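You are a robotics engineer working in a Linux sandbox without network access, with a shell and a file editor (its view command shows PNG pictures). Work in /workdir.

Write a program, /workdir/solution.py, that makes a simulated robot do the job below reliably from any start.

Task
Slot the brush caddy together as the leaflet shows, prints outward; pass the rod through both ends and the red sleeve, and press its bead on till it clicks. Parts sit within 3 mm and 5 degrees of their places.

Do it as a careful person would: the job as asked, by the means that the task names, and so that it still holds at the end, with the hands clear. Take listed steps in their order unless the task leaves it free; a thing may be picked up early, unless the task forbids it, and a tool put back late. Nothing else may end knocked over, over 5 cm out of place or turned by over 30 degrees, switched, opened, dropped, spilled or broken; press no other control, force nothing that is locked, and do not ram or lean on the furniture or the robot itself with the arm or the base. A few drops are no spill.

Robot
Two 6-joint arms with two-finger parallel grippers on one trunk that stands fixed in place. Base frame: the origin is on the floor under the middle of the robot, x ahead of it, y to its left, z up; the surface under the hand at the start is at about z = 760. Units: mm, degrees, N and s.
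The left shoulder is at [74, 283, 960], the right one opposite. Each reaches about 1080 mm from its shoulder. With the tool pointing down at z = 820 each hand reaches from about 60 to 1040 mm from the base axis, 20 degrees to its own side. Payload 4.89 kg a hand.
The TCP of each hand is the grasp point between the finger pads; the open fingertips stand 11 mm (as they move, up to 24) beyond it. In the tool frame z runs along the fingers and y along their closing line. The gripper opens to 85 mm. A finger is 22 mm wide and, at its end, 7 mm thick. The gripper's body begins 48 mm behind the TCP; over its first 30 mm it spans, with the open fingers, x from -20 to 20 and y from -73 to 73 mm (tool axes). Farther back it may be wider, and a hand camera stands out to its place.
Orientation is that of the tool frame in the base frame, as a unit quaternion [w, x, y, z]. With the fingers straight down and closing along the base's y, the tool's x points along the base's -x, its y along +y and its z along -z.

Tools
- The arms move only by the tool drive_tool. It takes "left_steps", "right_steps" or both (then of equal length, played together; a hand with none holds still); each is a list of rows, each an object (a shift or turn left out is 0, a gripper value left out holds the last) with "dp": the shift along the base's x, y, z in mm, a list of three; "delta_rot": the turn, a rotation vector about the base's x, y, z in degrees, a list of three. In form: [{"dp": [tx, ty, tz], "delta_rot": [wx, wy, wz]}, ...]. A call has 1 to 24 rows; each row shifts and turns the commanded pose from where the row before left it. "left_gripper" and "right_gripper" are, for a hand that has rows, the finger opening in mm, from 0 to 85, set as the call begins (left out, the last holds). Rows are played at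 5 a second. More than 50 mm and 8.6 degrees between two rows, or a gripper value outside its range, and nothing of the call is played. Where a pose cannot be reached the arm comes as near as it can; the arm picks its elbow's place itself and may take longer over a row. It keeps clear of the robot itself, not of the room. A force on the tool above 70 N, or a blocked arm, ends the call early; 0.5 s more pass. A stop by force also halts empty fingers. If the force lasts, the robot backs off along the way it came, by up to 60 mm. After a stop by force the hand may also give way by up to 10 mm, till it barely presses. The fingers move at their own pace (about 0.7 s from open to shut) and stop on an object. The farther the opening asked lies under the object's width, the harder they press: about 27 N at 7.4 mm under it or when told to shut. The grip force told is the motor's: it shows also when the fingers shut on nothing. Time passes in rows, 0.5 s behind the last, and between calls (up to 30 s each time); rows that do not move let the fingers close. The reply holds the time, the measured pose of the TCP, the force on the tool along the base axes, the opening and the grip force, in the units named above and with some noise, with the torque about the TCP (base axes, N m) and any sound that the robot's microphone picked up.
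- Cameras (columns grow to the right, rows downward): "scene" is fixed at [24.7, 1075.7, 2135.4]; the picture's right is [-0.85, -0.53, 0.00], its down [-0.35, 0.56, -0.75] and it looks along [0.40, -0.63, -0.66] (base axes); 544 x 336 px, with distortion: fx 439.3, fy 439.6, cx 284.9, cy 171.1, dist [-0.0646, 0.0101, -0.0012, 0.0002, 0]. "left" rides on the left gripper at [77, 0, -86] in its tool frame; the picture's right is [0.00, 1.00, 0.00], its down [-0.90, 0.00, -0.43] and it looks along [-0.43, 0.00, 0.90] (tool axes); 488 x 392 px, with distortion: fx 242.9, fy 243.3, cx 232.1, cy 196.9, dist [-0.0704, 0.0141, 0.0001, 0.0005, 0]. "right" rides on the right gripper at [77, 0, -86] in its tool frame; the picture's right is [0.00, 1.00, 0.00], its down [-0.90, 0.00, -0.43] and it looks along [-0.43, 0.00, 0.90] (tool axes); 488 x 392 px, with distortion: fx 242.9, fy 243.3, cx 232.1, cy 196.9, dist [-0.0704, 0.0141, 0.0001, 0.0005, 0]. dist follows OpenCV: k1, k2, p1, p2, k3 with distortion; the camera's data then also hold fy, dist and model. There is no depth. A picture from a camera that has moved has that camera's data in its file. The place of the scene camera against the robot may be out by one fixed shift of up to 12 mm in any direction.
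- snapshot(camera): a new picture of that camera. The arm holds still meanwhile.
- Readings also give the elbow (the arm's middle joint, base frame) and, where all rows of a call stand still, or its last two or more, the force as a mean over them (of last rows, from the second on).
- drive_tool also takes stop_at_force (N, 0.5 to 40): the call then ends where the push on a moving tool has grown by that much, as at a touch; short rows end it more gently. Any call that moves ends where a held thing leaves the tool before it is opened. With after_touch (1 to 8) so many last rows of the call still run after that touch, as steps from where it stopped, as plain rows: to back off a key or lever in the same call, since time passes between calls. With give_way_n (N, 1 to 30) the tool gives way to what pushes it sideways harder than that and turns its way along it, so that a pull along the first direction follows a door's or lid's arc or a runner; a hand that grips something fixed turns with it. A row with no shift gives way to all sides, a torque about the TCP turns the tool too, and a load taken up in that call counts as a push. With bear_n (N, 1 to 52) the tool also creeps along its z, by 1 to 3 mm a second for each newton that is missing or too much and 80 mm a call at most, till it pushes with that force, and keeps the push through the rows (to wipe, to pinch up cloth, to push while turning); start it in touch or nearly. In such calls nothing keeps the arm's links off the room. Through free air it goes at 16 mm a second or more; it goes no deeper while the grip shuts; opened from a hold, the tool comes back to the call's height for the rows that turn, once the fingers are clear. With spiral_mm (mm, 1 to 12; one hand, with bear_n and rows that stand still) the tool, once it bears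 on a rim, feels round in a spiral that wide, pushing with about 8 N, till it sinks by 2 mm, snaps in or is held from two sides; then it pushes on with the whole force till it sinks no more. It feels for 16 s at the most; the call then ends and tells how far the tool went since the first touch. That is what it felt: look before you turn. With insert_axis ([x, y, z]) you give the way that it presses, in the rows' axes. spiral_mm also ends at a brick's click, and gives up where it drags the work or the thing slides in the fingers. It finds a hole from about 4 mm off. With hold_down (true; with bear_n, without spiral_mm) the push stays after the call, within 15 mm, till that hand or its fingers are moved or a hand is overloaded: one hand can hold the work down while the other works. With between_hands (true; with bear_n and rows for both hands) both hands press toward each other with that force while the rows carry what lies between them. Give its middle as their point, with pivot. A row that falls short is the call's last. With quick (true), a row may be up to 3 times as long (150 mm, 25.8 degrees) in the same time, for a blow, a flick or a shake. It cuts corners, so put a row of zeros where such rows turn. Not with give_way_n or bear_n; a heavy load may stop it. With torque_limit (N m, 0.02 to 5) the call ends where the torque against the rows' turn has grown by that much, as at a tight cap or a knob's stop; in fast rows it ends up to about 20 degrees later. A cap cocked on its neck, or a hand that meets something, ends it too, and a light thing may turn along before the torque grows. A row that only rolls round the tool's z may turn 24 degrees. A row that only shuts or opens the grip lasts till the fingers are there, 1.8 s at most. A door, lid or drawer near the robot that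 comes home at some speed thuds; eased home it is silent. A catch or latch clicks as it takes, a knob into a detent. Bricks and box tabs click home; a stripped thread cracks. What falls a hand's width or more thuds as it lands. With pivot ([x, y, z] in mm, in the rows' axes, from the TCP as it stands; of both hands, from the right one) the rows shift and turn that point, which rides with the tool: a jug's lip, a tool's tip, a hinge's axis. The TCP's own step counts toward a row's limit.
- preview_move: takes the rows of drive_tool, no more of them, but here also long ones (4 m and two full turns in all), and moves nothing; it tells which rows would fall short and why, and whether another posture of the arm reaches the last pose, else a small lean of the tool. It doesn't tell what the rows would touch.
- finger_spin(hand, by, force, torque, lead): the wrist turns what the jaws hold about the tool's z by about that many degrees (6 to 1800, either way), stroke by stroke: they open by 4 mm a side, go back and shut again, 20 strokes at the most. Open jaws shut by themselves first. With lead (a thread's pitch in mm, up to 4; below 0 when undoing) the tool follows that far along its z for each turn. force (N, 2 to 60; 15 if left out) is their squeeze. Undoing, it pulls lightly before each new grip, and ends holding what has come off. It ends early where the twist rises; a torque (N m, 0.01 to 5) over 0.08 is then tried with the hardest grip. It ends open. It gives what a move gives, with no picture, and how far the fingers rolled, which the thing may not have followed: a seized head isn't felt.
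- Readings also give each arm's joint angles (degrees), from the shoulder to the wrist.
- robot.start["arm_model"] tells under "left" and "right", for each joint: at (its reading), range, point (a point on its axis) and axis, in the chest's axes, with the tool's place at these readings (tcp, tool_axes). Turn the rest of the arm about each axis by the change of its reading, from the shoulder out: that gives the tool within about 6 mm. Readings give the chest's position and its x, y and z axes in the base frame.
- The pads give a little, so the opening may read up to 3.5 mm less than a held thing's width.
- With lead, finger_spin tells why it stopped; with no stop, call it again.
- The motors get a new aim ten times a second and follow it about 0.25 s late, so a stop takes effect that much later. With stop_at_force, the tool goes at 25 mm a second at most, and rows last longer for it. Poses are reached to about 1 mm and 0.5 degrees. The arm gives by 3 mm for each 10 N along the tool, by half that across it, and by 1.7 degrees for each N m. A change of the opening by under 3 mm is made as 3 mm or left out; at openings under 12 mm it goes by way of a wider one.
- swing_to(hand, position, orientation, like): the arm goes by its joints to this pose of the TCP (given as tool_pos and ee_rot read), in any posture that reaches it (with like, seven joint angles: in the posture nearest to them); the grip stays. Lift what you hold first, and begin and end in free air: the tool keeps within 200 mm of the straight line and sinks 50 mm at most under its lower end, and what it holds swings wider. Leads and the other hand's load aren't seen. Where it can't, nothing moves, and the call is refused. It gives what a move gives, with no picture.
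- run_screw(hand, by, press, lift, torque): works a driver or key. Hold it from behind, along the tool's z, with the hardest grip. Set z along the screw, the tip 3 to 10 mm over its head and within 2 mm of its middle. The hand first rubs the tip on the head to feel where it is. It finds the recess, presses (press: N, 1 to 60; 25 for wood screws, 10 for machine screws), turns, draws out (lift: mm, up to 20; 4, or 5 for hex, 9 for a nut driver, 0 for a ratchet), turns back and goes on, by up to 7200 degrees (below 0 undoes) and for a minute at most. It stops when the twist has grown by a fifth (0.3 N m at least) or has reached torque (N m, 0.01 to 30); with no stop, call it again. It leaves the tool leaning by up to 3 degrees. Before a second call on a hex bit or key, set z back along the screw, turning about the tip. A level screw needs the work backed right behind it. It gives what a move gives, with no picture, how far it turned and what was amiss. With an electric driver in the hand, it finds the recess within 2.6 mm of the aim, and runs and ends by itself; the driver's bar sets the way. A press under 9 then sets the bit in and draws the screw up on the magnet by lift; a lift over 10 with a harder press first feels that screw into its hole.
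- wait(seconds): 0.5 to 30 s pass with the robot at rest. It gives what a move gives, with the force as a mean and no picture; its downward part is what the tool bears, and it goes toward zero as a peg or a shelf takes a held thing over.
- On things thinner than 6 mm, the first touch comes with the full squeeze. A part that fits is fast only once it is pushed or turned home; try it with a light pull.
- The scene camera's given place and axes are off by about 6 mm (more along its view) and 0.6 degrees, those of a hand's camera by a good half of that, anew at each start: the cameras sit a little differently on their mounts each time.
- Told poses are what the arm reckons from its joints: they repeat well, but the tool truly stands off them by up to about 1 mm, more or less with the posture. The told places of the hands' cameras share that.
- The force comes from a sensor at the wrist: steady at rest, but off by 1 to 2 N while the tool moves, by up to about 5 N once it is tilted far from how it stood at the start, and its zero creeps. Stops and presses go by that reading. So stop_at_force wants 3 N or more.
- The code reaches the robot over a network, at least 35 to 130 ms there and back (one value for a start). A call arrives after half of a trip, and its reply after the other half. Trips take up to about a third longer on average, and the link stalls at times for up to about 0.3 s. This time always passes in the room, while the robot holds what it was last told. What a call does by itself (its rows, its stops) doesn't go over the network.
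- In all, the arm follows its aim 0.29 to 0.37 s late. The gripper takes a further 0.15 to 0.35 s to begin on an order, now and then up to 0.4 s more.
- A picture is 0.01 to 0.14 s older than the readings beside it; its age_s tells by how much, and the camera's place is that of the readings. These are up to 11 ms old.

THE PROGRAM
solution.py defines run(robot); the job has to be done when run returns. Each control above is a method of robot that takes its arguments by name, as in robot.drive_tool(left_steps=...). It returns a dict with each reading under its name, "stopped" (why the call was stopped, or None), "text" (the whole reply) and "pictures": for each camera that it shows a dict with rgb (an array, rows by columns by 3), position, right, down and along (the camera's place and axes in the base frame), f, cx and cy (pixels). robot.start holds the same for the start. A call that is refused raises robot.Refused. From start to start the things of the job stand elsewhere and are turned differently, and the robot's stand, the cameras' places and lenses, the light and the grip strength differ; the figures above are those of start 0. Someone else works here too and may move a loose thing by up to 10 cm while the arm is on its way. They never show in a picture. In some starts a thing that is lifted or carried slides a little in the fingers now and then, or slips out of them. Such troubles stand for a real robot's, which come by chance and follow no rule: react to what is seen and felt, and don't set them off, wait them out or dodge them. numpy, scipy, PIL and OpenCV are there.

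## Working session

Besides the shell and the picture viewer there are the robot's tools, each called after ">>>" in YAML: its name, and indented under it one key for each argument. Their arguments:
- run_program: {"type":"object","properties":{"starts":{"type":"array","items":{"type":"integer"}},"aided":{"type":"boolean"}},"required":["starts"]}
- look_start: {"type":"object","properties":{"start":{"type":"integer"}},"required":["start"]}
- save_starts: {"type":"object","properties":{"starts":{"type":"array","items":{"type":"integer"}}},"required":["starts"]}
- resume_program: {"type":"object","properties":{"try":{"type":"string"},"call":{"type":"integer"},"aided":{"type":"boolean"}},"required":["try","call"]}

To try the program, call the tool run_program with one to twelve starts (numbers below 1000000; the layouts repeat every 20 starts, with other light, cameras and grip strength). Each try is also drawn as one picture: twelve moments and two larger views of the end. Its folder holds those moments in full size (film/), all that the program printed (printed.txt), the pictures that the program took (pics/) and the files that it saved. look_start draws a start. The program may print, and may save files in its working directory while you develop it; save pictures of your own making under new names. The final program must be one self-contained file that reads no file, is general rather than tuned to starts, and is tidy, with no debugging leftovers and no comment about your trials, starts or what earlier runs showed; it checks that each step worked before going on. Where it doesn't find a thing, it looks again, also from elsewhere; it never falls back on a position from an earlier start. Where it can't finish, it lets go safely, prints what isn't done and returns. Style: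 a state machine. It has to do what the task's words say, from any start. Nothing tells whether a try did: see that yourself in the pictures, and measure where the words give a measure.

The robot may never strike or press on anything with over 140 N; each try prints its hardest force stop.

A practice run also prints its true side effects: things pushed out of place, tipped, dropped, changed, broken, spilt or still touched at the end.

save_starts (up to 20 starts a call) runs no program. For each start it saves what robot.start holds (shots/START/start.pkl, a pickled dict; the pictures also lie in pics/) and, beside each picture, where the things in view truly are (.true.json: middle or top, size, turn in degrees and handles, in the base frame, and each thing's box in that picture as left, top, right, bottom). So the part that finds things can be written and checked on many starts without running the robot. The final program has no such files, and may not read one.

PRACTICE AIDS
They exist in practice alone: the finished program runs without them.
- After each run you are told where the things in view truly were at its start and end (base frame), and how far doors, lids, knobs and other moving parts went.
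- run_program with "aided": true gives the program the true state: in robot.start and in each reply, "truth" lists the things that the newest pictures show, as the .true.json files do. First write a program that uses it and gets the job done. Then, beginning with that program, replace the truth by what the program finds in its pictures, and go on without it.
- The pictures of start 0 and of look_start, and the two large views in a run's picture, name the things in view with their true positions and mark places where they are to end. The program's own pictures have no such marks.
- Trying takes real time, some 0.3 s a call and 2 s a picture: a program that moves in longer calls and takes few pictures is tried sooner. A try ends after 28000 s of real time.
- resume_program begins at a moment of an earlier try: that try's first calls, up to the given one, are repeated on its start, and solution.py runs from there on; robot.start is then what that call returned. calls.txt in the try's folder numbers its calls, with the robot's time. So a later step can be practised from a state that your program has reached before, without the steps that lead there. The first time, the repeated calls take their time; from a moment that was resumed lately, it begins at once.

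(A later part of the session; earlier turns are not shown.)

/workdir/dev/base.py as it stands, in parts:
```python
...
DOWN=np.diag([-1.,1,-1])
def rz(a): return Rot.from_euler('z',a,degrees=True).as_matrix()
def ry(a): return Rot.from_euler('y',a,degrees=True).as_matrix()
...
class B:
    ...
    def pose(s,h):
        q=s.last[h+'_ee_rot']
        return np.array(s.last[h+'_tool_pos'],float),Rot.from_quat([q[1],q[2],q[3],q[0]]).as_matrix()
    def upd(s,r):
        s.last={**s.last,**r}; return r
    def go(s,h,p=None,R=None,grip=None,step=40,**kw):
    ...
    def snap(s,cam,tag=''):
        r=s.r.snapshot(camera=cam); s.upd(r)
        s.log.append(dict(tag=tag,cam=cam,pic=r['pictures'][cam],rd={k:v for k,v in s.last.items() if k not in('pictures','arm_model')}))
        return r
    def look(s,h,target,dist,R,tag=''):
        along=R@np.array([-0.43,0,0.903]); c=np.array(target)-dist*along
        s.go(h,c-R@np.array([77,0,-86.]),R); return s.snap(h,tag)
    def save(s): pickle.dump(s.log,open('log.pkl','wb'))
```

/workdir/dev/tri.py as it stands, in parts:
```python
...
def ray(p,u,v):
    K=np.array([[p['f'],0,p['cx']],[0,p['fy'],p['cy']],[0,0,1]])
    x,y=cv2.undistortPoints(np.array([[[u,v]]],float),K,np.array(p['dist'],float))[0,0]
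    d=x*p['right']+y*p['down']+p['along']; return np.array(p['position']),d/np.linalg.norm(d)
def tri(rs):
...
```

View /tmp/a.png

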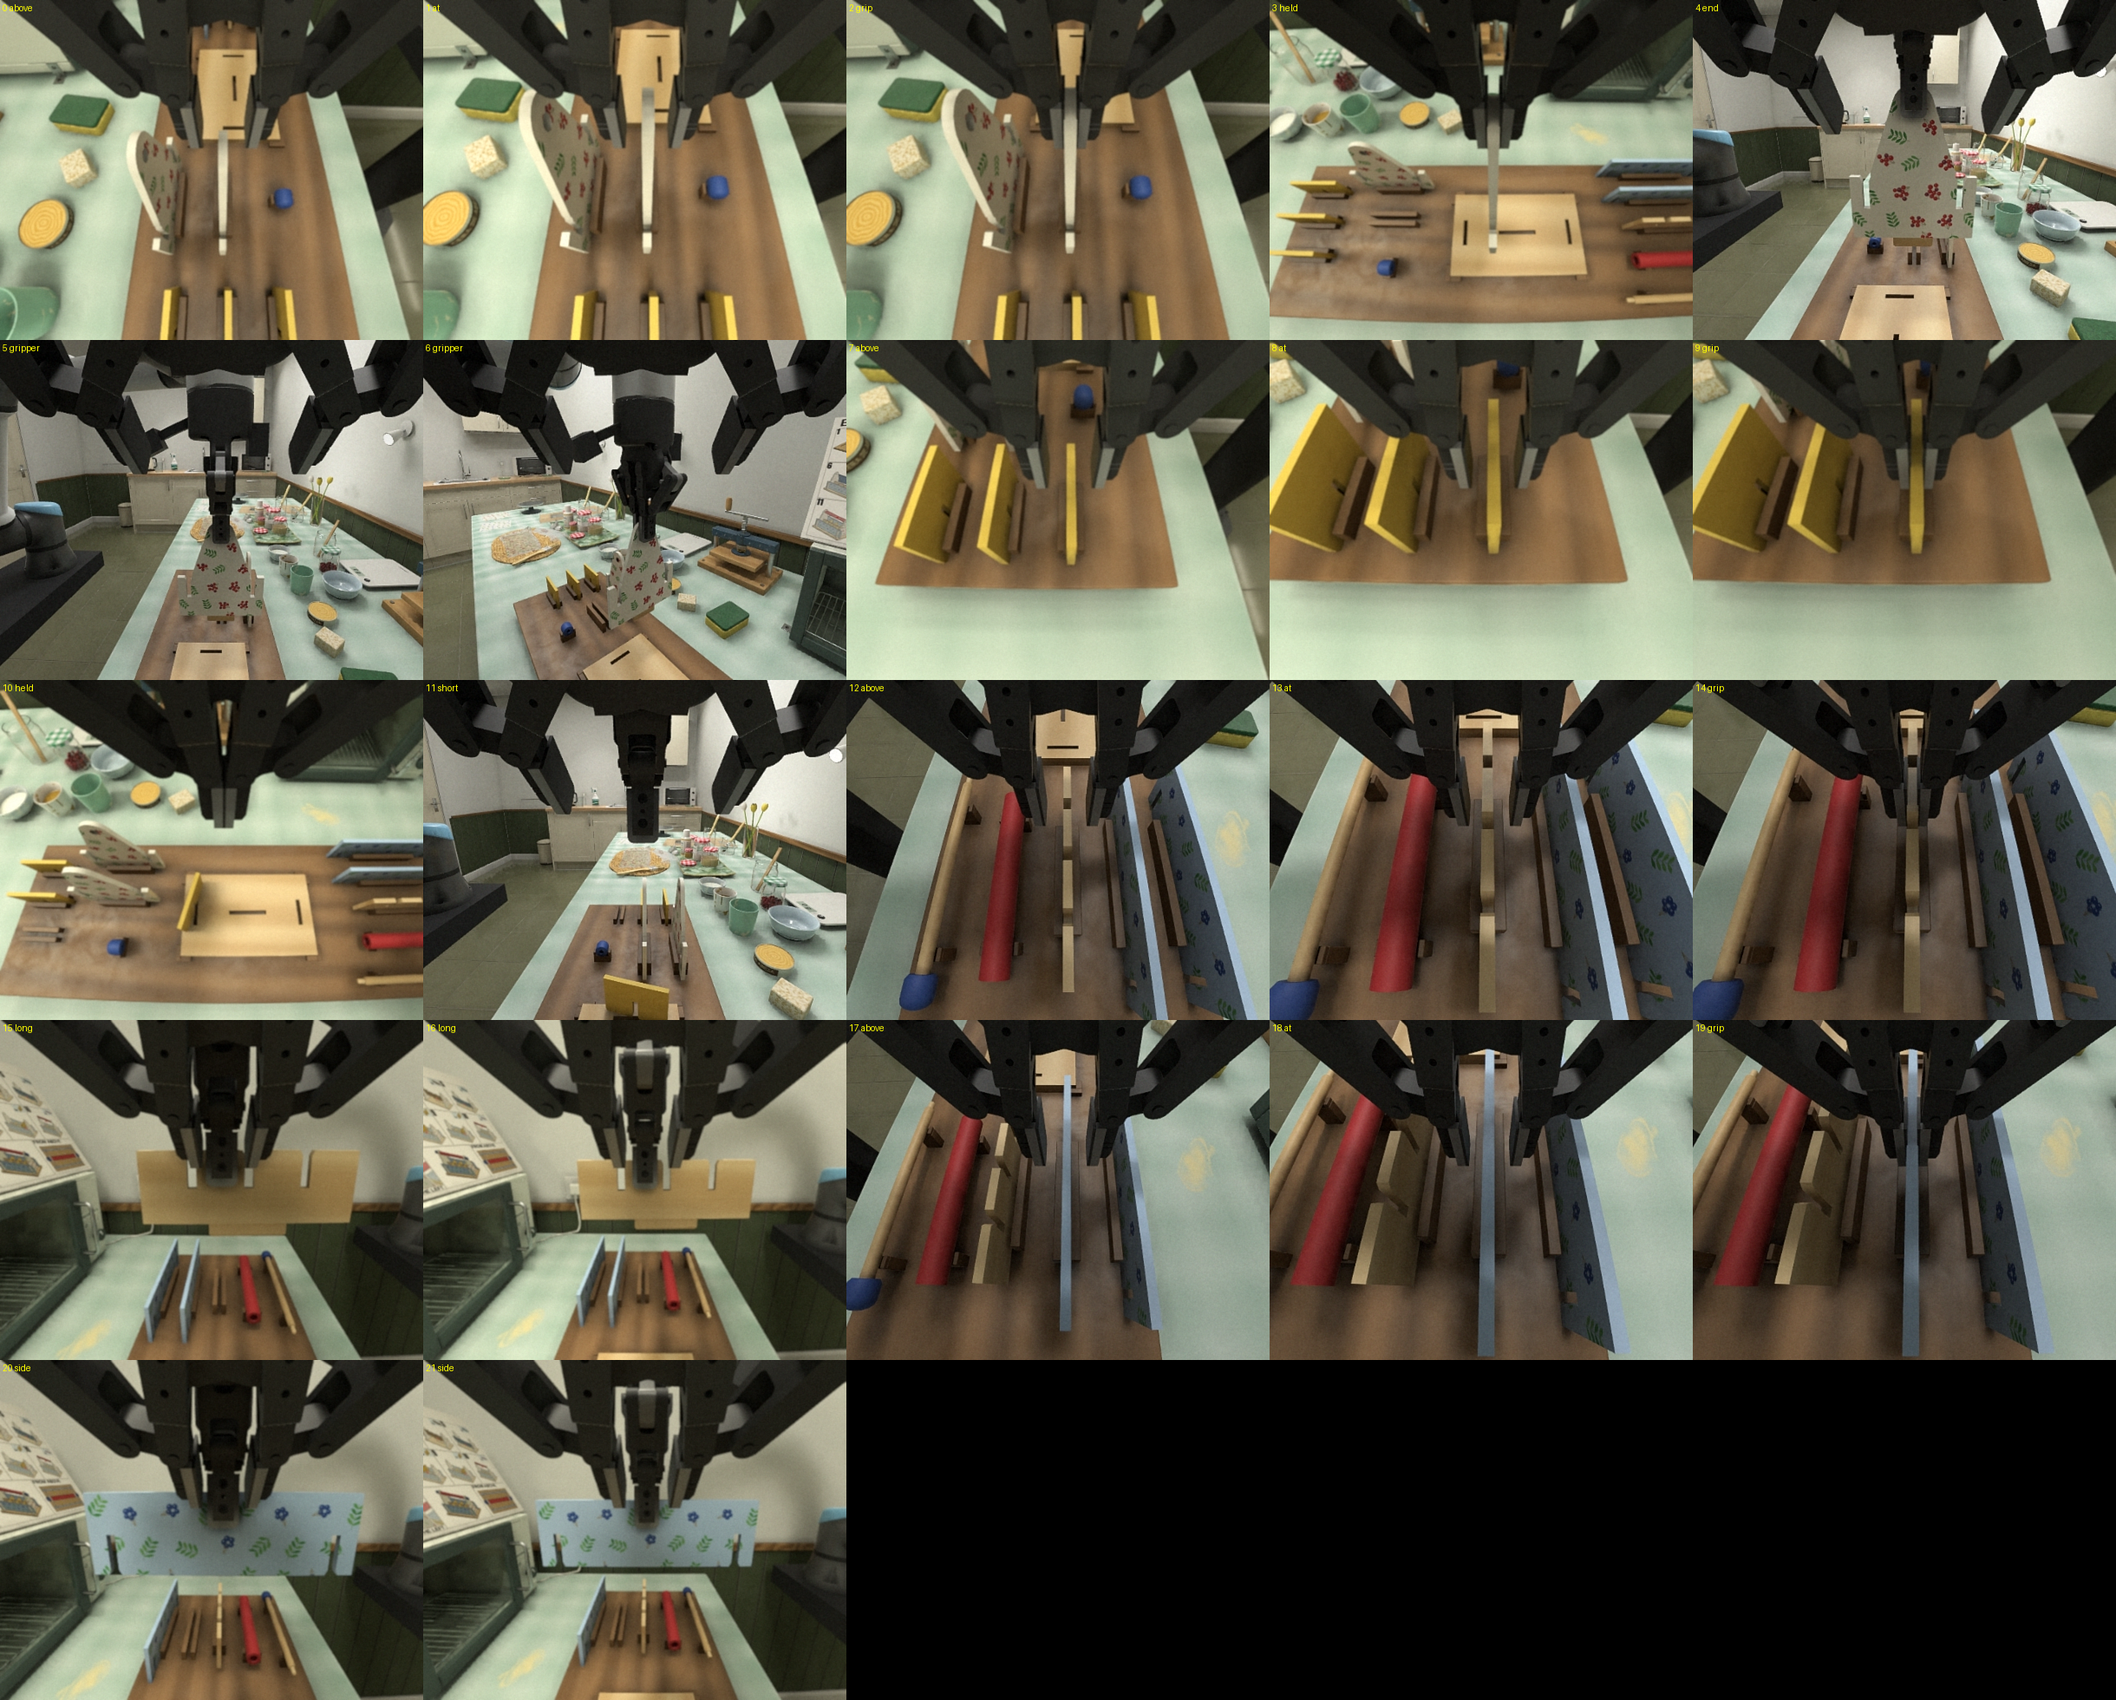

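```bash
cd /workdir; cat > dev/rect.py <<'E'
import sys,pickle,numpy as np,cv2
from scipy.spatial.transform import Rotation as Rot
def proj(p,X):
    R=np.array([p['right'],p['down'],p['along']]); Y=(X-np.array(p['position']))@R.T
    x=Y[...,0]/Y[...,2];y=Y[...,1]/Y[...,2];r2=x*x+y*y;k1,k2,p1,p2,k3=p['dist']
    s=1+k1*r2+k2*r2*r2
    return np.stack([p['f']*(x*s+2*p1*x*y+p2*(r2+2*x*x))+p['cx'],p['fy']*(y*s+p1*(r2+2*y*y)+2*p2*x*y)+p['cy']],-1)
def rect(p,o,u,v,ur,vr,sc=8,grid=10,gain=1.0,pr=None):
    U,V=np.meshgrid(np.arange(ur[0],ur[1],1/sc),np.arange(vr[1],vr[0],-1/sc))
    X=np.array(o)+U[...,None]*np.array(u)+V[...,None]*np.array(v)
    m=(pr(X) if pr else proj(p,X)).astype(np.float32)
    im=cv2.remap(p['rgb'],m[...,0],m[...,1],cv2.INTER_CUBIC)
    im=np.clip(im*gain,0,255).astype(np.uint8)
    if grid:
      for a in np.arange(np.ceil(ur[0]/grid)*grid,ur[1],grid):
        for b in np.arange(np.ceil(vr[0]/grid)*grid,vr[1],grid):
            cv2.circle(im,(int((a-ur[0])*sc),int((vr[1]-b)*sc)),1,(255,0,255),-1)
        cv2.putText(im,str(int(a)),(int((a-ur[0])*sc)-8,12),0,.4,(255,0,255))
      for b in np.arange(np.ceil(vr[0]/grid)*grid,vr[1],grid): cv2.putText(im,str(int(b)),(0,int((vr[1]-b)*sc)+4),0,.4,(255,0,255))
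    return im
def stack(ims,path='/tmp/a.png',ax=0):
    if ax==0:
        w=max(i.shape[1] for i in ims); out=np.vstack([np.pad(i,((0,4),(0,w-i.shape[1]),(0,0))) for i in ims])
    else:
        h=max(i.shape[0] for i in ims); out=np.hstack([np.pad(i,((0,h-i.shape[0]),(0,4),(0,0))) for i in ims])
    if path: cv2.imwrite(path,out[...,::-1])
    return out
E
cat > /tmp/t.py <<'E'
import sys; sys.path.insert(0,'dev')
from rect import *
L=pickle.load(open('runs/004_start0/log.pkl','rb'));M=pickle.load(open('runs/003_start0/log.pkl','rb'))
a=rect(L[4]['pic'],[640,57,1080-148],[1,0,0],[0,0,1],(-70,70),(-8,165),7,gain=1.3)
b=rect(M[12]['pic'],[637,225,800],[0,-1,0],[0,0,1],(-70,70),(-8,165),7,gain=1.3)
stack([a,b],ax=1)
E
python3 /tmp/t.py
cat > dev/e4.py <<'E'
def run(robot):
    b=B(robot)
    b.go('right',[620,-30,1000],rz(0)@DOWN)
    b.upd(robot.wait(seconds=1))
    h='right'
    p0,R0=b.pose(h); c=np.zeros(3)
    def mv(d,n=1,z=0,w=(0,0,0)):
        nonlocal c
        c=c+np.array(d)
        r=b.upd(robot.drive_tool(right_steps=[{'dp':(np.array(d)/n).tolist(),'delta_rot':list(w)}]*n+[{}]*z))
        p,R=b.pose(h); print(d,n,z,w,'->',np.round(p-p0-c,1),np.round(Rot.from_matrix(R@R0.T).as_rotvec(degrees=True),2),r['right_joint angles'],r['time'])
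    for d in ([.3,0,0],)*5+([-.3,0,0],)*5+([0,.3,0],)*5+([0,-.3,0],)*5: mv(d)
    for z in (0,2):
      for d in ([0,0,-20],[0,0,-20],[0,0,40],[30,0,0],[-30,0,0],[0,30,0],[0,-30,0]):
        mv(d,2,z); 
        if z==0: mv([0,0,0])
    for k in range(4): mv([0,0,0],w=(0,0,.15))
    for k in range(4): mv([0,0,0],w=(.15,0,0))
    r=robot.snapshot(camera='right'); print(r.keys(), r['pictures']['right'])
    print(robot.preview_move(right_steps=[{'dp':[900,0,0]}]))
    print([a for a in dir(robot) if a[0]!='_'])
E
cat dev/base.py dev/e4.py > solution.py
```

```text
(no output)
```

View /tmp/a.png

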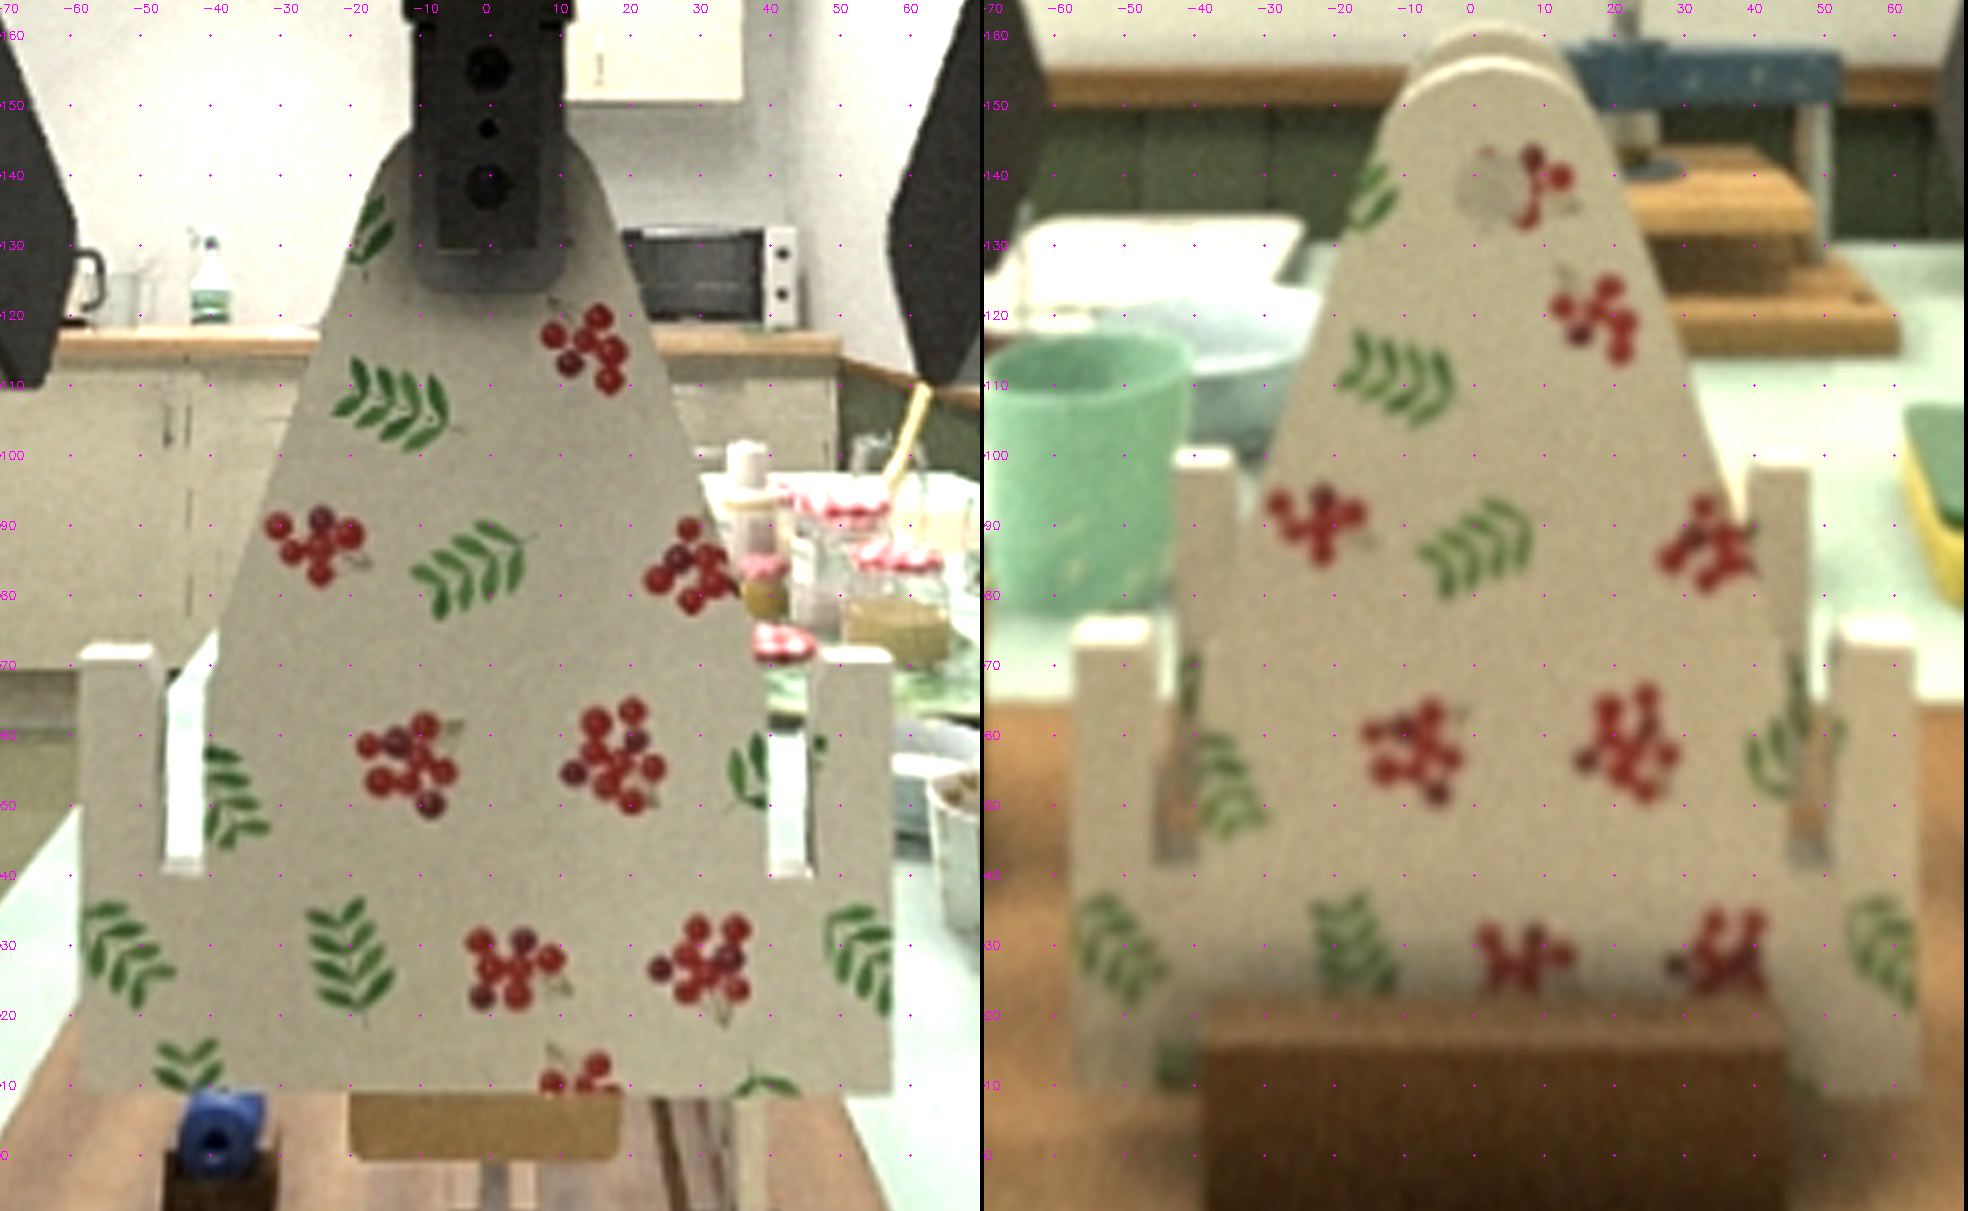

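>>> run_program:
  starts: [0]

```text
start 0: the program ran to its end; ended at 57 s after 53 calls; force stops 0; side effects: none; picture: runs/005_start0/film.png
truly, at the start (base frame, mm): berry end panel middle [700.0, 225.0, 878.0], turned -90.0 degrees; berry end panel middle [640.0, 225.0, 878.0], turned -90.0 degrees; long divider middle [625.0, -240.0, 833.0], turned -90.0 degrees; flower side panel middle [725.0, -240.0, 832.0], turned -90.0 degrees; flower side panel middle [675.0, -240.0, 832.0], turned -90.0 degrees; short divider middle [690.0, 360.0, 828.0], turned -90.0 degrees; short divider middle [635.0, 360.0, 828.0], turned -90.0 degrees; short divider middle [580.0, 360.0, 828.0], turned -90.0 degrees; handle sleeve middle [572.0, -240.0, 825.0], turned 5.0 degrees; handle rod middle [519.0, -236.0, 827.0], turned 180.0 degrees; handle bead middle [565.0, 222.0, 825.0], turned 91.0 degrees; mixing cup middle [882.0, 358.0, 795.0], turned -90.0 degrees; paint cup middle [870.0, 450.0, 790.0], turned -90.0 degrees; caddy floor middle [620.0, 20.0, 806.0], turned -90.0 degrees; caddy work board middle [620.0, 20.0, 793.0], turned -90.0 degrees; wax tin middle [900.0, 245.0, 770.0], turned -90.0 degrees
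truly, at the end (base frame, mm): berry end panel middle [700.0, 225.0, 878.0], turned -90.0 degrees; berry end panel middle [640.0, 225.0, 878.0], turned -90.0 degrees; long divider middle [625.0, -240.0, 833.0], turned -90.0 degrees; flower side panel middle [725.0, -240.0, 832.0], turned -90.0 degrees; flower side panel middle [675.0, -240.0, 832.0], turned -90.0 degrees; short divider middle [690.0, 360.0, 828.0], turned -90.0 degrees; short divider middle [635.0, 360.0, 828.0], turned -90.0 degrees; short divider middle [580.0, 360.0, 828.0], turned -90.0 degrees; handle sleeve middle [572.0, -240.0, 825.0], turned 5.0 degrees; handle rod middle [519.0, -236.0, 827.0], turned 180.0 degrees; handle bead middle [565.0, 222.0, 825.0], turned 91.0 degrees; caddy floor middle [620.0, 20.0, 806.0], turned -90.0 degrees; caddy work board middle [620.0, 20.0, 793.0], turned -90.0 degrees; sponge middle [900.0, 45.0, 776.0]; mixing cup middle [882.0, 358.0, 795.0], turned -90.0 degrees; paint cup middle [870.0, 450.0, 790.0], turned -90.0 degrees
.15) -> [-0.1  0.   0.1] [-0.   -0.    0.46] [23.5, 26.4, 0.0, 78.2, 104.7, 90.0, 23.1] 52.1
[0, 0, 0] 1 0 (0, 0, 0.15) -> [-0.1  0.   0.1] [-0.   -0.    0.46] [23.5, 26.4, 0.0, 78.2, 104.7, 90.0, 23.1] 53.1
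[0, 0, 0] 1 0 (0.15, 0, 0) -> [-0.1  0.   0.1] [-0.   -0.    0.46] [23.5, 26.4, 0.0, 78.2, 104.7, 90.0, 23.1] 54.1
[0, 0, 0] 1 0 (0.15, 0, 0) -> [-0.1  0.   0.1] [-0.   -0.    0.46] [23.5, 26.4, 0.0, 78.2, 104.7, 90.0, 23.1] 55.0
[0, 0, 0] 1 0 (0.15, 0, 0) -> [-0.1  0.   0.1] [-0.   -0.    0.46] [23.5, 26.4, 0.0, 78.2, 104.7, 90.0, 23.1] 56.0
[0, 0, 0] 1 0 (0.15, 0, 0) -> [ 0.  -0.1  0.1] [0.34 0.23 0.46] [23.3, 26.4, 0.0, 78.2, 104.6, 89.5, 22.9] 57.0
dict_keys(['stopped', 'text', 'taken', 'pictures']) {'position': array([ 543.8,  -31.5, 1086.6]), 'right': array([-0.0072,  0.9999,  0.0075]), 'down': array([0.9047, 0.0033, 0.4261]), 'along': array([ 0.4261,  0.0099, -0.9046]), 'f': 242.9, 'cx': 232.1, 'cy': 196.9, 'fy': 243.3, 'dist': array([-0.0704,  0.0141,  0.0001,  0.0005,  0.    ]), 'model': 'radial', 'age_s': 0.074, 'rgb': array([[[155, 166, 150],
        [155, 166, 150],
        [152, 165, 149],
        ...,
        [183, 203, 183],
        [183, 204, 182],
        [180, 199, 178]],

       [[162, 171, 156],
        [159, 169, 152],
        [156, 170, 153],
        ...,
        [181, 200, 181],
        [183, 202, 183],
        [181, 200, 182]],

       [[159, 170, 155],
        [154, 166, 151],
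        [154, 169, 152],
        ...,
        [181, 201, 181],
        [184, 203, 183],
        [183, 203, 185]],

       ...,

       [[ 21,  21,  16],
        [ 20,  21,  14],
        [ 16,  18,  13],
        ...,
        [ 29,  28,  26],
        [ 25,  26,  25],
        [ 27,  29,  24]],

       [[ 18,  18,  12],
        [ 18,  17,  13],
        [ 19,  19,  15],
        ...,
        [ 29,  29,  24],
        [ 29,  31,  27],
        [ 30,  32,  26]],

       [[ 20,  18,  11],
        [ 20,  21,  15],
        [ 20,  20,  16],
        ...,
        [ 25,  25,  18],
        [ 29,  30,  25],
        [ 28,  30,  24]]], shape=(392, 488, 3), dtype=uint8)}
{'stopped': None, 'text': 'right hand would fall short: row 1 (row 1: joint 3 at its end (1 is at the shoulder); short by 671.0 mm and 0.0 degrees; no clear posture reaches the last pose from here)', 'right hand would fall short': 'row 1 (row 1: joint 3 at its end (1 is at the shoulder); short by 671.0 mm and 0.0 degrees; no clear posture reaches the last pose from here)', 'pictures': {}}
['Refused', 'start']
```

```bash
cd /workdir; head -52 runs/005_start0/printed.txt | cut -c1-140; cat > /tmp/t.py <<'E'
import sys; sys.path.insert(0,'dev')
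from rect import *
L=pickle.load(open('runs/004_start0/log.pkl','rb'));M=pickle.load(open('runs/003_start0/log.pkl','rb'))
a=rect(L[15]['pic'],[640,-57,1080-67],[-1,0,0],[0,0,1],(-90,90),(-8,75),8,gain=1.3)
b=rect(L[20]['pic'],[620,-57,1080-64],[-1,0,0],[0,0,1],(-110,110),(-8,70),8,gain=1.3)
c=rect(M[2]['pic'],[620,20,812],[0,-1,0],[1,0,0],(-40,110),(-25,25),8,gain=1.)
d=rect(L[11]['pic'],[629,105,812],[.966,-.259,0],[0,0,1],(-45,45),(-5,60),6,gain=1.3)
stack([a,b,stack([c,d],None,1)])
E
python3 /tmp/t.py
```

```text
right go [ 620.  -30. 1000.] err [-0.5 -0.1  0. ] [0. 0. 0.] F [-0.5, -0.2, -0.4] gap 85.1 0.0 t 2.1 [23.5, 26.4, 0.0, 78.1, 104.5, 90.0, 23
[0.3, 0, 0] 1 0 (0, 0, 0) -> [-0.3  0.  -0.1] [0. 0. 0.] [23.5, 26.4, 0.0, 78.2, 104.6, 90.0, 23.6] 4.8
[0.3, 0, 0] 1 0 (0, 0, 0) -> [ 0.7 -0.4 -0.1] [0. 0. 0.] [23.5, 26.5, 0.0, 78.0, 104.6, 90.0, 23.5] 5.7
[0.3, 0, 0] 1 0 (0, 0, 0) -> [ 0.2 -0.3  0.1] [0. 0. 0.] [23.5, 26.5, 0.0, 78.0, 104.6, 90.0, 23.5] 6.7
[0.3, 0, 0] 1 0 (0, 0, 0) -> [-0.1 -0.3  0. ] [0. 0. 0.] [23.5, 26.5, 0.0, 78.0, 104.6, 90.0, 23.5] 7.7
[0.3, 0, 0] 1 0 (0, 0, 0) -> [0.4 0.3 0. ] [0. 0. 0.] [23.5, 26.6, 0.0, 77.8, 104.5, 90.0, 23.5] 8.6
[-0.3, 0, 0] 1 0 (0, 0, 0) -> [0.7 0.3 0.1] [0. 0. 0.] [23.5, 26.6, 0.0, 77.8, 104.5, 90.0, 23.5] 9.6
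[-0.3, 0, 0] 1 0 (0, 0, 0) -> [ 0.1 -0.3  0.1] [0. 0. 0.] [23.5, 26.5, 0.0, 78.0, 104.6, 90.0, 23.5] 10.5
[-0.3, 0, 0] 1 0 (0, 0, 0) -> [ 0.4 -0.3  0.1] [0. 0. 0.] [23.5, 26.5, 0.0, 78.0, 104.6, 90.0, 23.5] 11.5
[-0.3, 0, 0] 1 0 (0, 0, 0) -> [ 0.7 -0.2  0.1] [0. 0. 0.] [23.5, 26.5, 0.0, 78.0, 104.6, 90.0, 23.5] 12.5
[-0.3, 0, 0] 1 0 (0, 0, 0) -> [ 1.  -0.2  0.1] [0. 0. 0.] [23.5, 26.5, 0.0, 78.0, 104.6, 90.0, 23.5] 13.5
[0, 0.3, 0] 1 0 (0, 0, 0) -> [0.3 0.4 0. ] [0. 0. 0.] [23.6, 26.5, 0.0, 78.0, 104.6, 90.0, 23.6] 14.4
[0, 0.3, 0] 1 0 (0, 0, 0) -> [0.3 0.1 0. ] [0. 0. 0.] [23.6, 26.5, 0.0, 78.0, 104.6, 90.0, 23.6] 15.4
[0, 0.3, 0] 1 0 (0, 0, 0) -> [ 0.3 -0.2  0. ] [0. 0. 0.] [23.6, 26.5, 0.0, 78.0, 104.6, 90.0, 23.6] 16.3
[0, 0.3, 0] 1 0 (0, 0, 0) -> [ 0.3 -0.5  0. ] [0. 0. 0.] [23.6, 26.5, 0.0, 78.0, 104.6, 90.0, 23.6] 17.3
[0, 0.3, 0] 1 0 (0, 0, 0) -> [0.  0.  0.4] [0. 0. 0.] [23.7, 26.5, 0.0, 78.0, 104.6, 90.0, 23.7] 18.2
[0, -0.3, 0] 1 0 (0, 0, 0) -> [0.  0.3 0.3] [0. 0. 0.] [23.7, 26.5, 0.0, 78.0, 104.6, 90.0, 23.7] 19.2
[0, -0.3, 0] 1 0 (0, 0, 0) -> [ 0.6 -0.3  0.1] [0. 0. 0.] [23.6, 26.5, 0.0, 78.0, 104.6, 90.0, 23.6] 20.2
[0, -0.3, 0] 1 0 (0, 0, 0) -> [0.5 0.  0.1] [0. 0. 0.] [23.6, 26.5, 0.0, 78.0, 104.6, 90.0, 23.6] 21.2
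[0, -0.3, 0] 1 0 (0, 0, 0) -> [0.5 0.3 0.1] [0. 0. 0.] [23.6, 26.5, 0.0, 78.0, 104.6, 90.0, 23.6] 22.1
[0, -0.3, 0] 1 0 (0, 0, 0) -> [ 0.  -0.6  0.1] [0. 0. 0.] [23.5, 26.4, 0.0, 78.2, 104.7, 90.0, 23.5] 23.1
[0, 0, -20] 2 0 (0, 0, 0) -> [ 0.4 -0.3  0. ] [0. 0. 0.] [23.5, 27.2, 0.0, 80.0, 107.2, 90.0, 23.5] 24.3
[0, 0, 0] 1 0 (0, 0, 0) -> [ 0.4 -0.3  0.1] [0. 0. 0.] [23.5, 27.1, 0.0, 80.0, 107.3, 90.0, 23.5] 25.4
[0, 0, -20] 2 0 (0, 0, 0) -> [ 0.2 -0.3  0. ] [-0.11  0.    0.  ] [23.5, 28.0, 0.0, 81.8, 109.9, 90.0, 23.5] 26.6
[0, 0, 0] 1 0 (0, 0, 0) -> [ 0.2 -0.3  0. ] [0. 0. 0.] [23.5, 28.0, 0.0, 81.8, 109.9, 90.0, 23.5] 27.5
[0, 0, 40] 2 0 (0, 0, 0) -> [ 0.  -0.3  0.5] [ 0.   -0.11 -0.  ] [23.5, 26.4, 0.0, 78.2, 104.6, 90.0, 23.6] 28.7
[0, 0, 0] 1 0 (0, 0, 0) -> [ 0.1 -0.3  0.3] [0. 0. 0.] [23.5, 26.4, 0.0, 78.2, 104.6, 90.0, 23.6] 29.6
[30, 0, 0] 2 0 (0, 0, 0) -> [0.3 0.  0.7] [0. 0. 0.] [22.5, 29.9, 0.0, 72.8, 102.7, 89.9, 22.6] 30.8
[0, 0, 0] 1 0 (0, 0, 0) -> [0.2 0.1 0.6] [0. 0. 0.] [22.5, 29.8, 0.0, 72.9, 102.8, 90.0, 22.6] 31.8
[-30, 0, 0] 2 0 (0, 0, 0) -> [ 0.4 -0.1  0.4] [ 0.   -0.11 -0.  ] [23.5, 26.4, 0.0, 78.2, 104.7, 90.0, 23.6] 33.0
[0, 0, 0] 1 0 (0, 0, 0) -> [ 0.6 -0.2  0.4] [0. 0. 0.] [23.5, 26.4, 0.0, 78.1, 104.6, 90.0, 23.5] 33.9
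[0, 30, 0] 2 0 (0, 0, 0) -> [ 0.3 -0.5  0.2] [-0.11  0.    0.  ] [25.8, 28.8, 0.0, 74.4, 103.3, 90.0, 25.9] 35.1
[0, 0, 0] 1 0 (0, 0, 0) -> [ 0.3 -0.4  0. ] [0. 0. 0.] [25.8, 28.8, 0.0, 74.5, 103.4, 90.0, 25.8] 36.0
[0, -30, 0] 2 0 (0, 0, 0) -> [0.3 0.2 0.6] [ 0.   -0.11 -0.  ] [23.5, 26.4, 0.0, 78.1, 104.6, 89.9, 23.6] 37.2
[0, 0, 0] 1 0 (0, 0, 0) -> [0.3 0.1 0.5] [-0.    0.   -0.11] [23.5, 26.4, 0.0, 78.1, 104.6, 90.0, 23.6] 38.3
[0, 0, -20] 2 2 (0, 0, 0) -> [0.5 0.4 0.4] [0. 0. 0.] [23.5, 27.2, 0.0, 80.0, 107.2, 90.0, 23.6] 39.9
[0, 0, -20] 2 2 (0, 0, 0) -> [0.2 0.2 0.2] [0. 0. 0.] [23.5, 28.0, 0.0, 81.8, 109.9, 90.0, 23.6] 41.4
[0, 0, 40] 2 2 (0, 0, 0) -> [0.  0.2 0.4] [0. 0. 0.] [23.5, 26.4, 0.0, 78.1, 104.6, 90.0, 23.6] 43.0
[30, 0, 0] 2 2 (0, 0, 0) -> [ 0.4 -0.4  0.1] [0. 0. 0.] [22.5, 29.8, 0.0, 72.9, 102.8, 90.0, 22.5] 44.6
[-30, 0, 0] 2 2 (0, 0, 0) -> [ 0.5 -0.2  0.1] [0. 0. 0.] [23.5, 26.4, 0.0, 78.1, 104.6, 90.0, 23.5] 46.1
[0, 30, 0] 2 2 (0, 0, 0) -> [ 0.5  0.1 -0.2] [0. 0. 0.] [25.8, 28.9, 0.0, 74.5, 103.4, 90.0, 25.9] 47.7
[0, -30, 0] 2 2 (0, 0, 0) -> [-0.1 -0.1  0.1] [0. 0. 0.] [23.5, 26.4, 0.0, 78.2, 104.7, 90.0, 23.6] 49.2
[0, 0, 0] 1 0 (0, 0, 0.15) -> [-0.1  0.   0.1] [0. 0. 0.] [23.5, 26.4, 0.0, 78.2, 104.7, 90.0, 23.6] 50.2
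[0, 0, 0] 1 0 (0, 0, 0.15) -> [-0.1  0.   0.1] [0. 0. 0.] [23.5, 26.4, 0.0, 78.2, 104.7, 90.0, 23.6] 51.2
[0, 0, 0] 1 0 (0, 0, 0.15) -> [-0.1  0.   0.1] [-0.   -0.    0.46] [23.5, 26.4, 0.0, 78.2, 104.7, 90.0, 23.1] 52.1
[0, 0, 0] 1 0 (0, 0, 0.15) -> [-0.1  0.   0.1] [-0.   -0.    0.46] [23.5, 26.4, 0.0, 78.2, 104.7, 90.0, 23.1] 53.1
[0, 0, 0] 1 0 (0.15, 0, 0) -> [-0.1  0.   0.1] [-0.   -0.    0.46] [23.5, 26.4, 0.0, 78.2, 104.7, 90.0, 23.1] 54.1
[0, 0, 0] 1 0 (0.15, 0, 0) -> [-0.1  0.   0.1] [-0.   -0.    0.46] [23.5, 26.4, 0.0, 78.2, 104.7, 90.0, 23.1] 55.0
[0, 0, 0] 1 0 (0.15, 0, 0) -> [-0.1  0.   0.1] [-0.   -0.    0.46] [23.5, 26.4, 0.0, 78.2, 104.7, 90.0, 23.1] 56.0
[0, 0, 0] 1 0 (0.15, 0, 0) -> [ 0.  -0.1  0.1] [0.34 0.23 0.46] [23.3, 26.4, 0.0, 78.2, 104.6, 89.5, 22.9] 57.0
dict_keys(['stopped', 'text', 'taken', 'pictures']) {'position': array([ 543.8,  -31.5, 1086.6]), 'right': array([-0.0072,  0.9999,  0.0075]
        [155, 166, 150],
```

View /tmp/a.png

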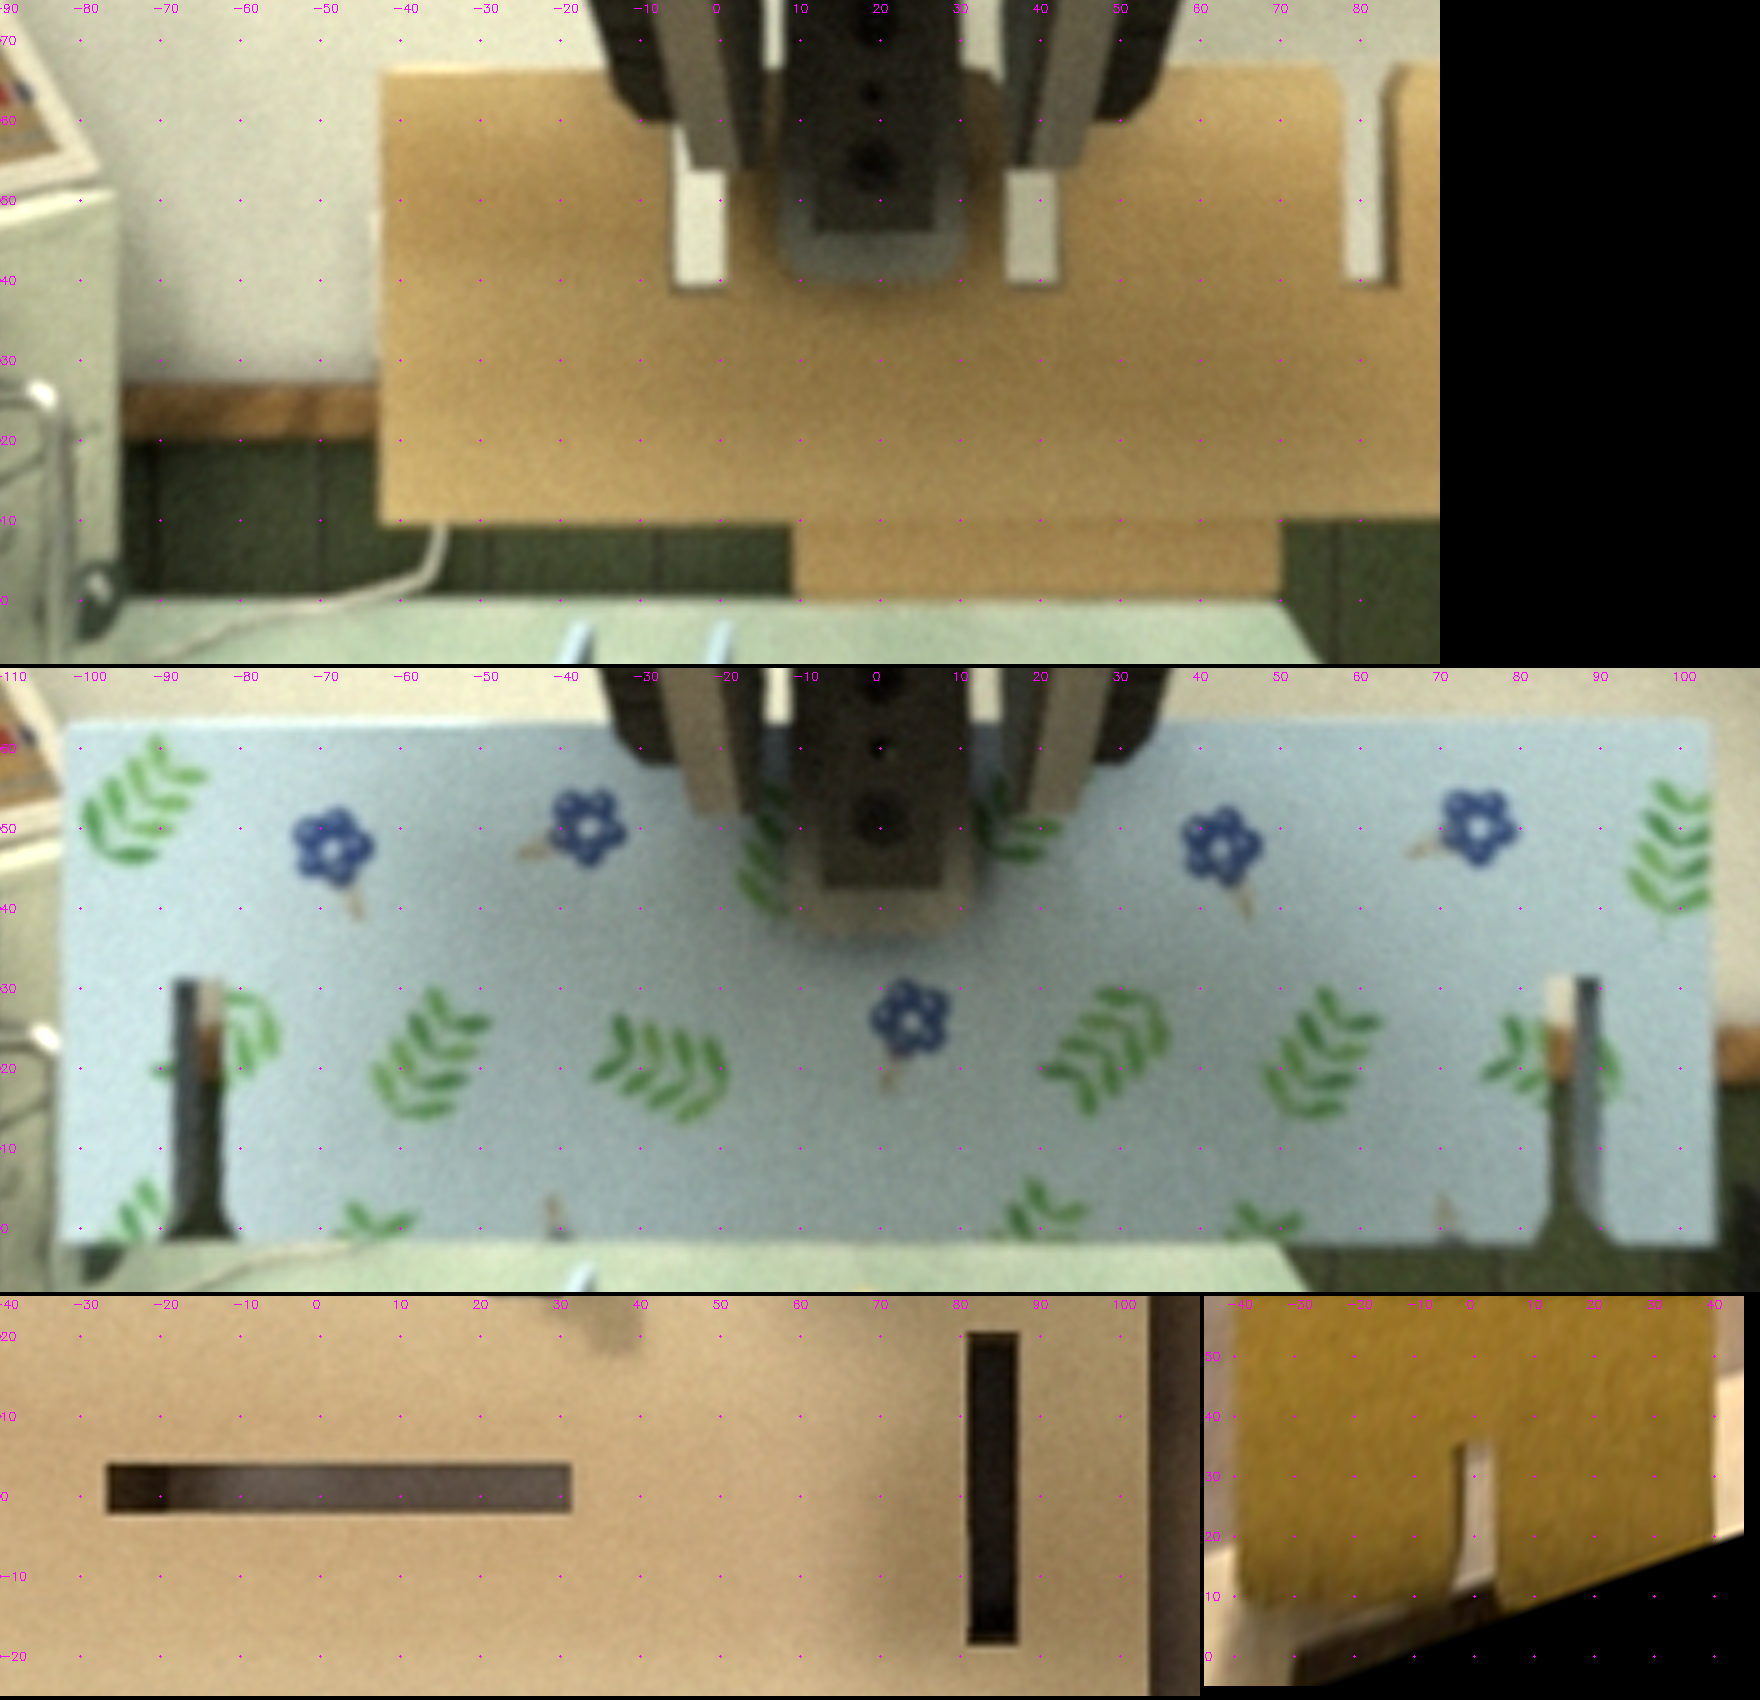

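```bash
cd /workdir; cat > dev/e5.py <<'E'
def run(robot):
    b=B(robot)
    T=lambda tilt,yaw=0: rz(yaw)@ry(-tilt)@DOWN
    b.go('right',[450,-250,1120])
    b.go('left',[640,100,1100],T(0,0),grip=6)
    b.look('right',[640,100,1170],300,T(64.5,90),'gx')
    b.go('left',[640,100,1100],T(0,90))
    b.snap('right','gy6')
    b.go('left',grip=16);b.go('left');b.snap('right','gy16')
    b.go('left',grip=30);b.go('left');b.snap('right','gy30')
    b.go('left',grip=85);b.go('left');b.snap('right','gy85')
    b.go('right',[560,-200,1120],T(0,0))
    b.go('left',[640,225,1040],T(0,-90),grip=26)
    b.go('left',[640,225,948]); b.go('left',grip=0); b.go('left');b.go('left',[640,225,1040],step=15)
    b.go('left',[640,100,1200],T(0,-90))
    b.look('right',[640,80,1060],130,T(64.5,90),'edge')
    b.go('left',[640,100,1200],T(0,-60));b.snap('right','edge')
    b.go('left',[640,100,1200],T(0,0));b.snap('right','edge')
    b.save()
E
cat dev/base.py dev/e5.py > solution.py
```

```text
(no output)
```

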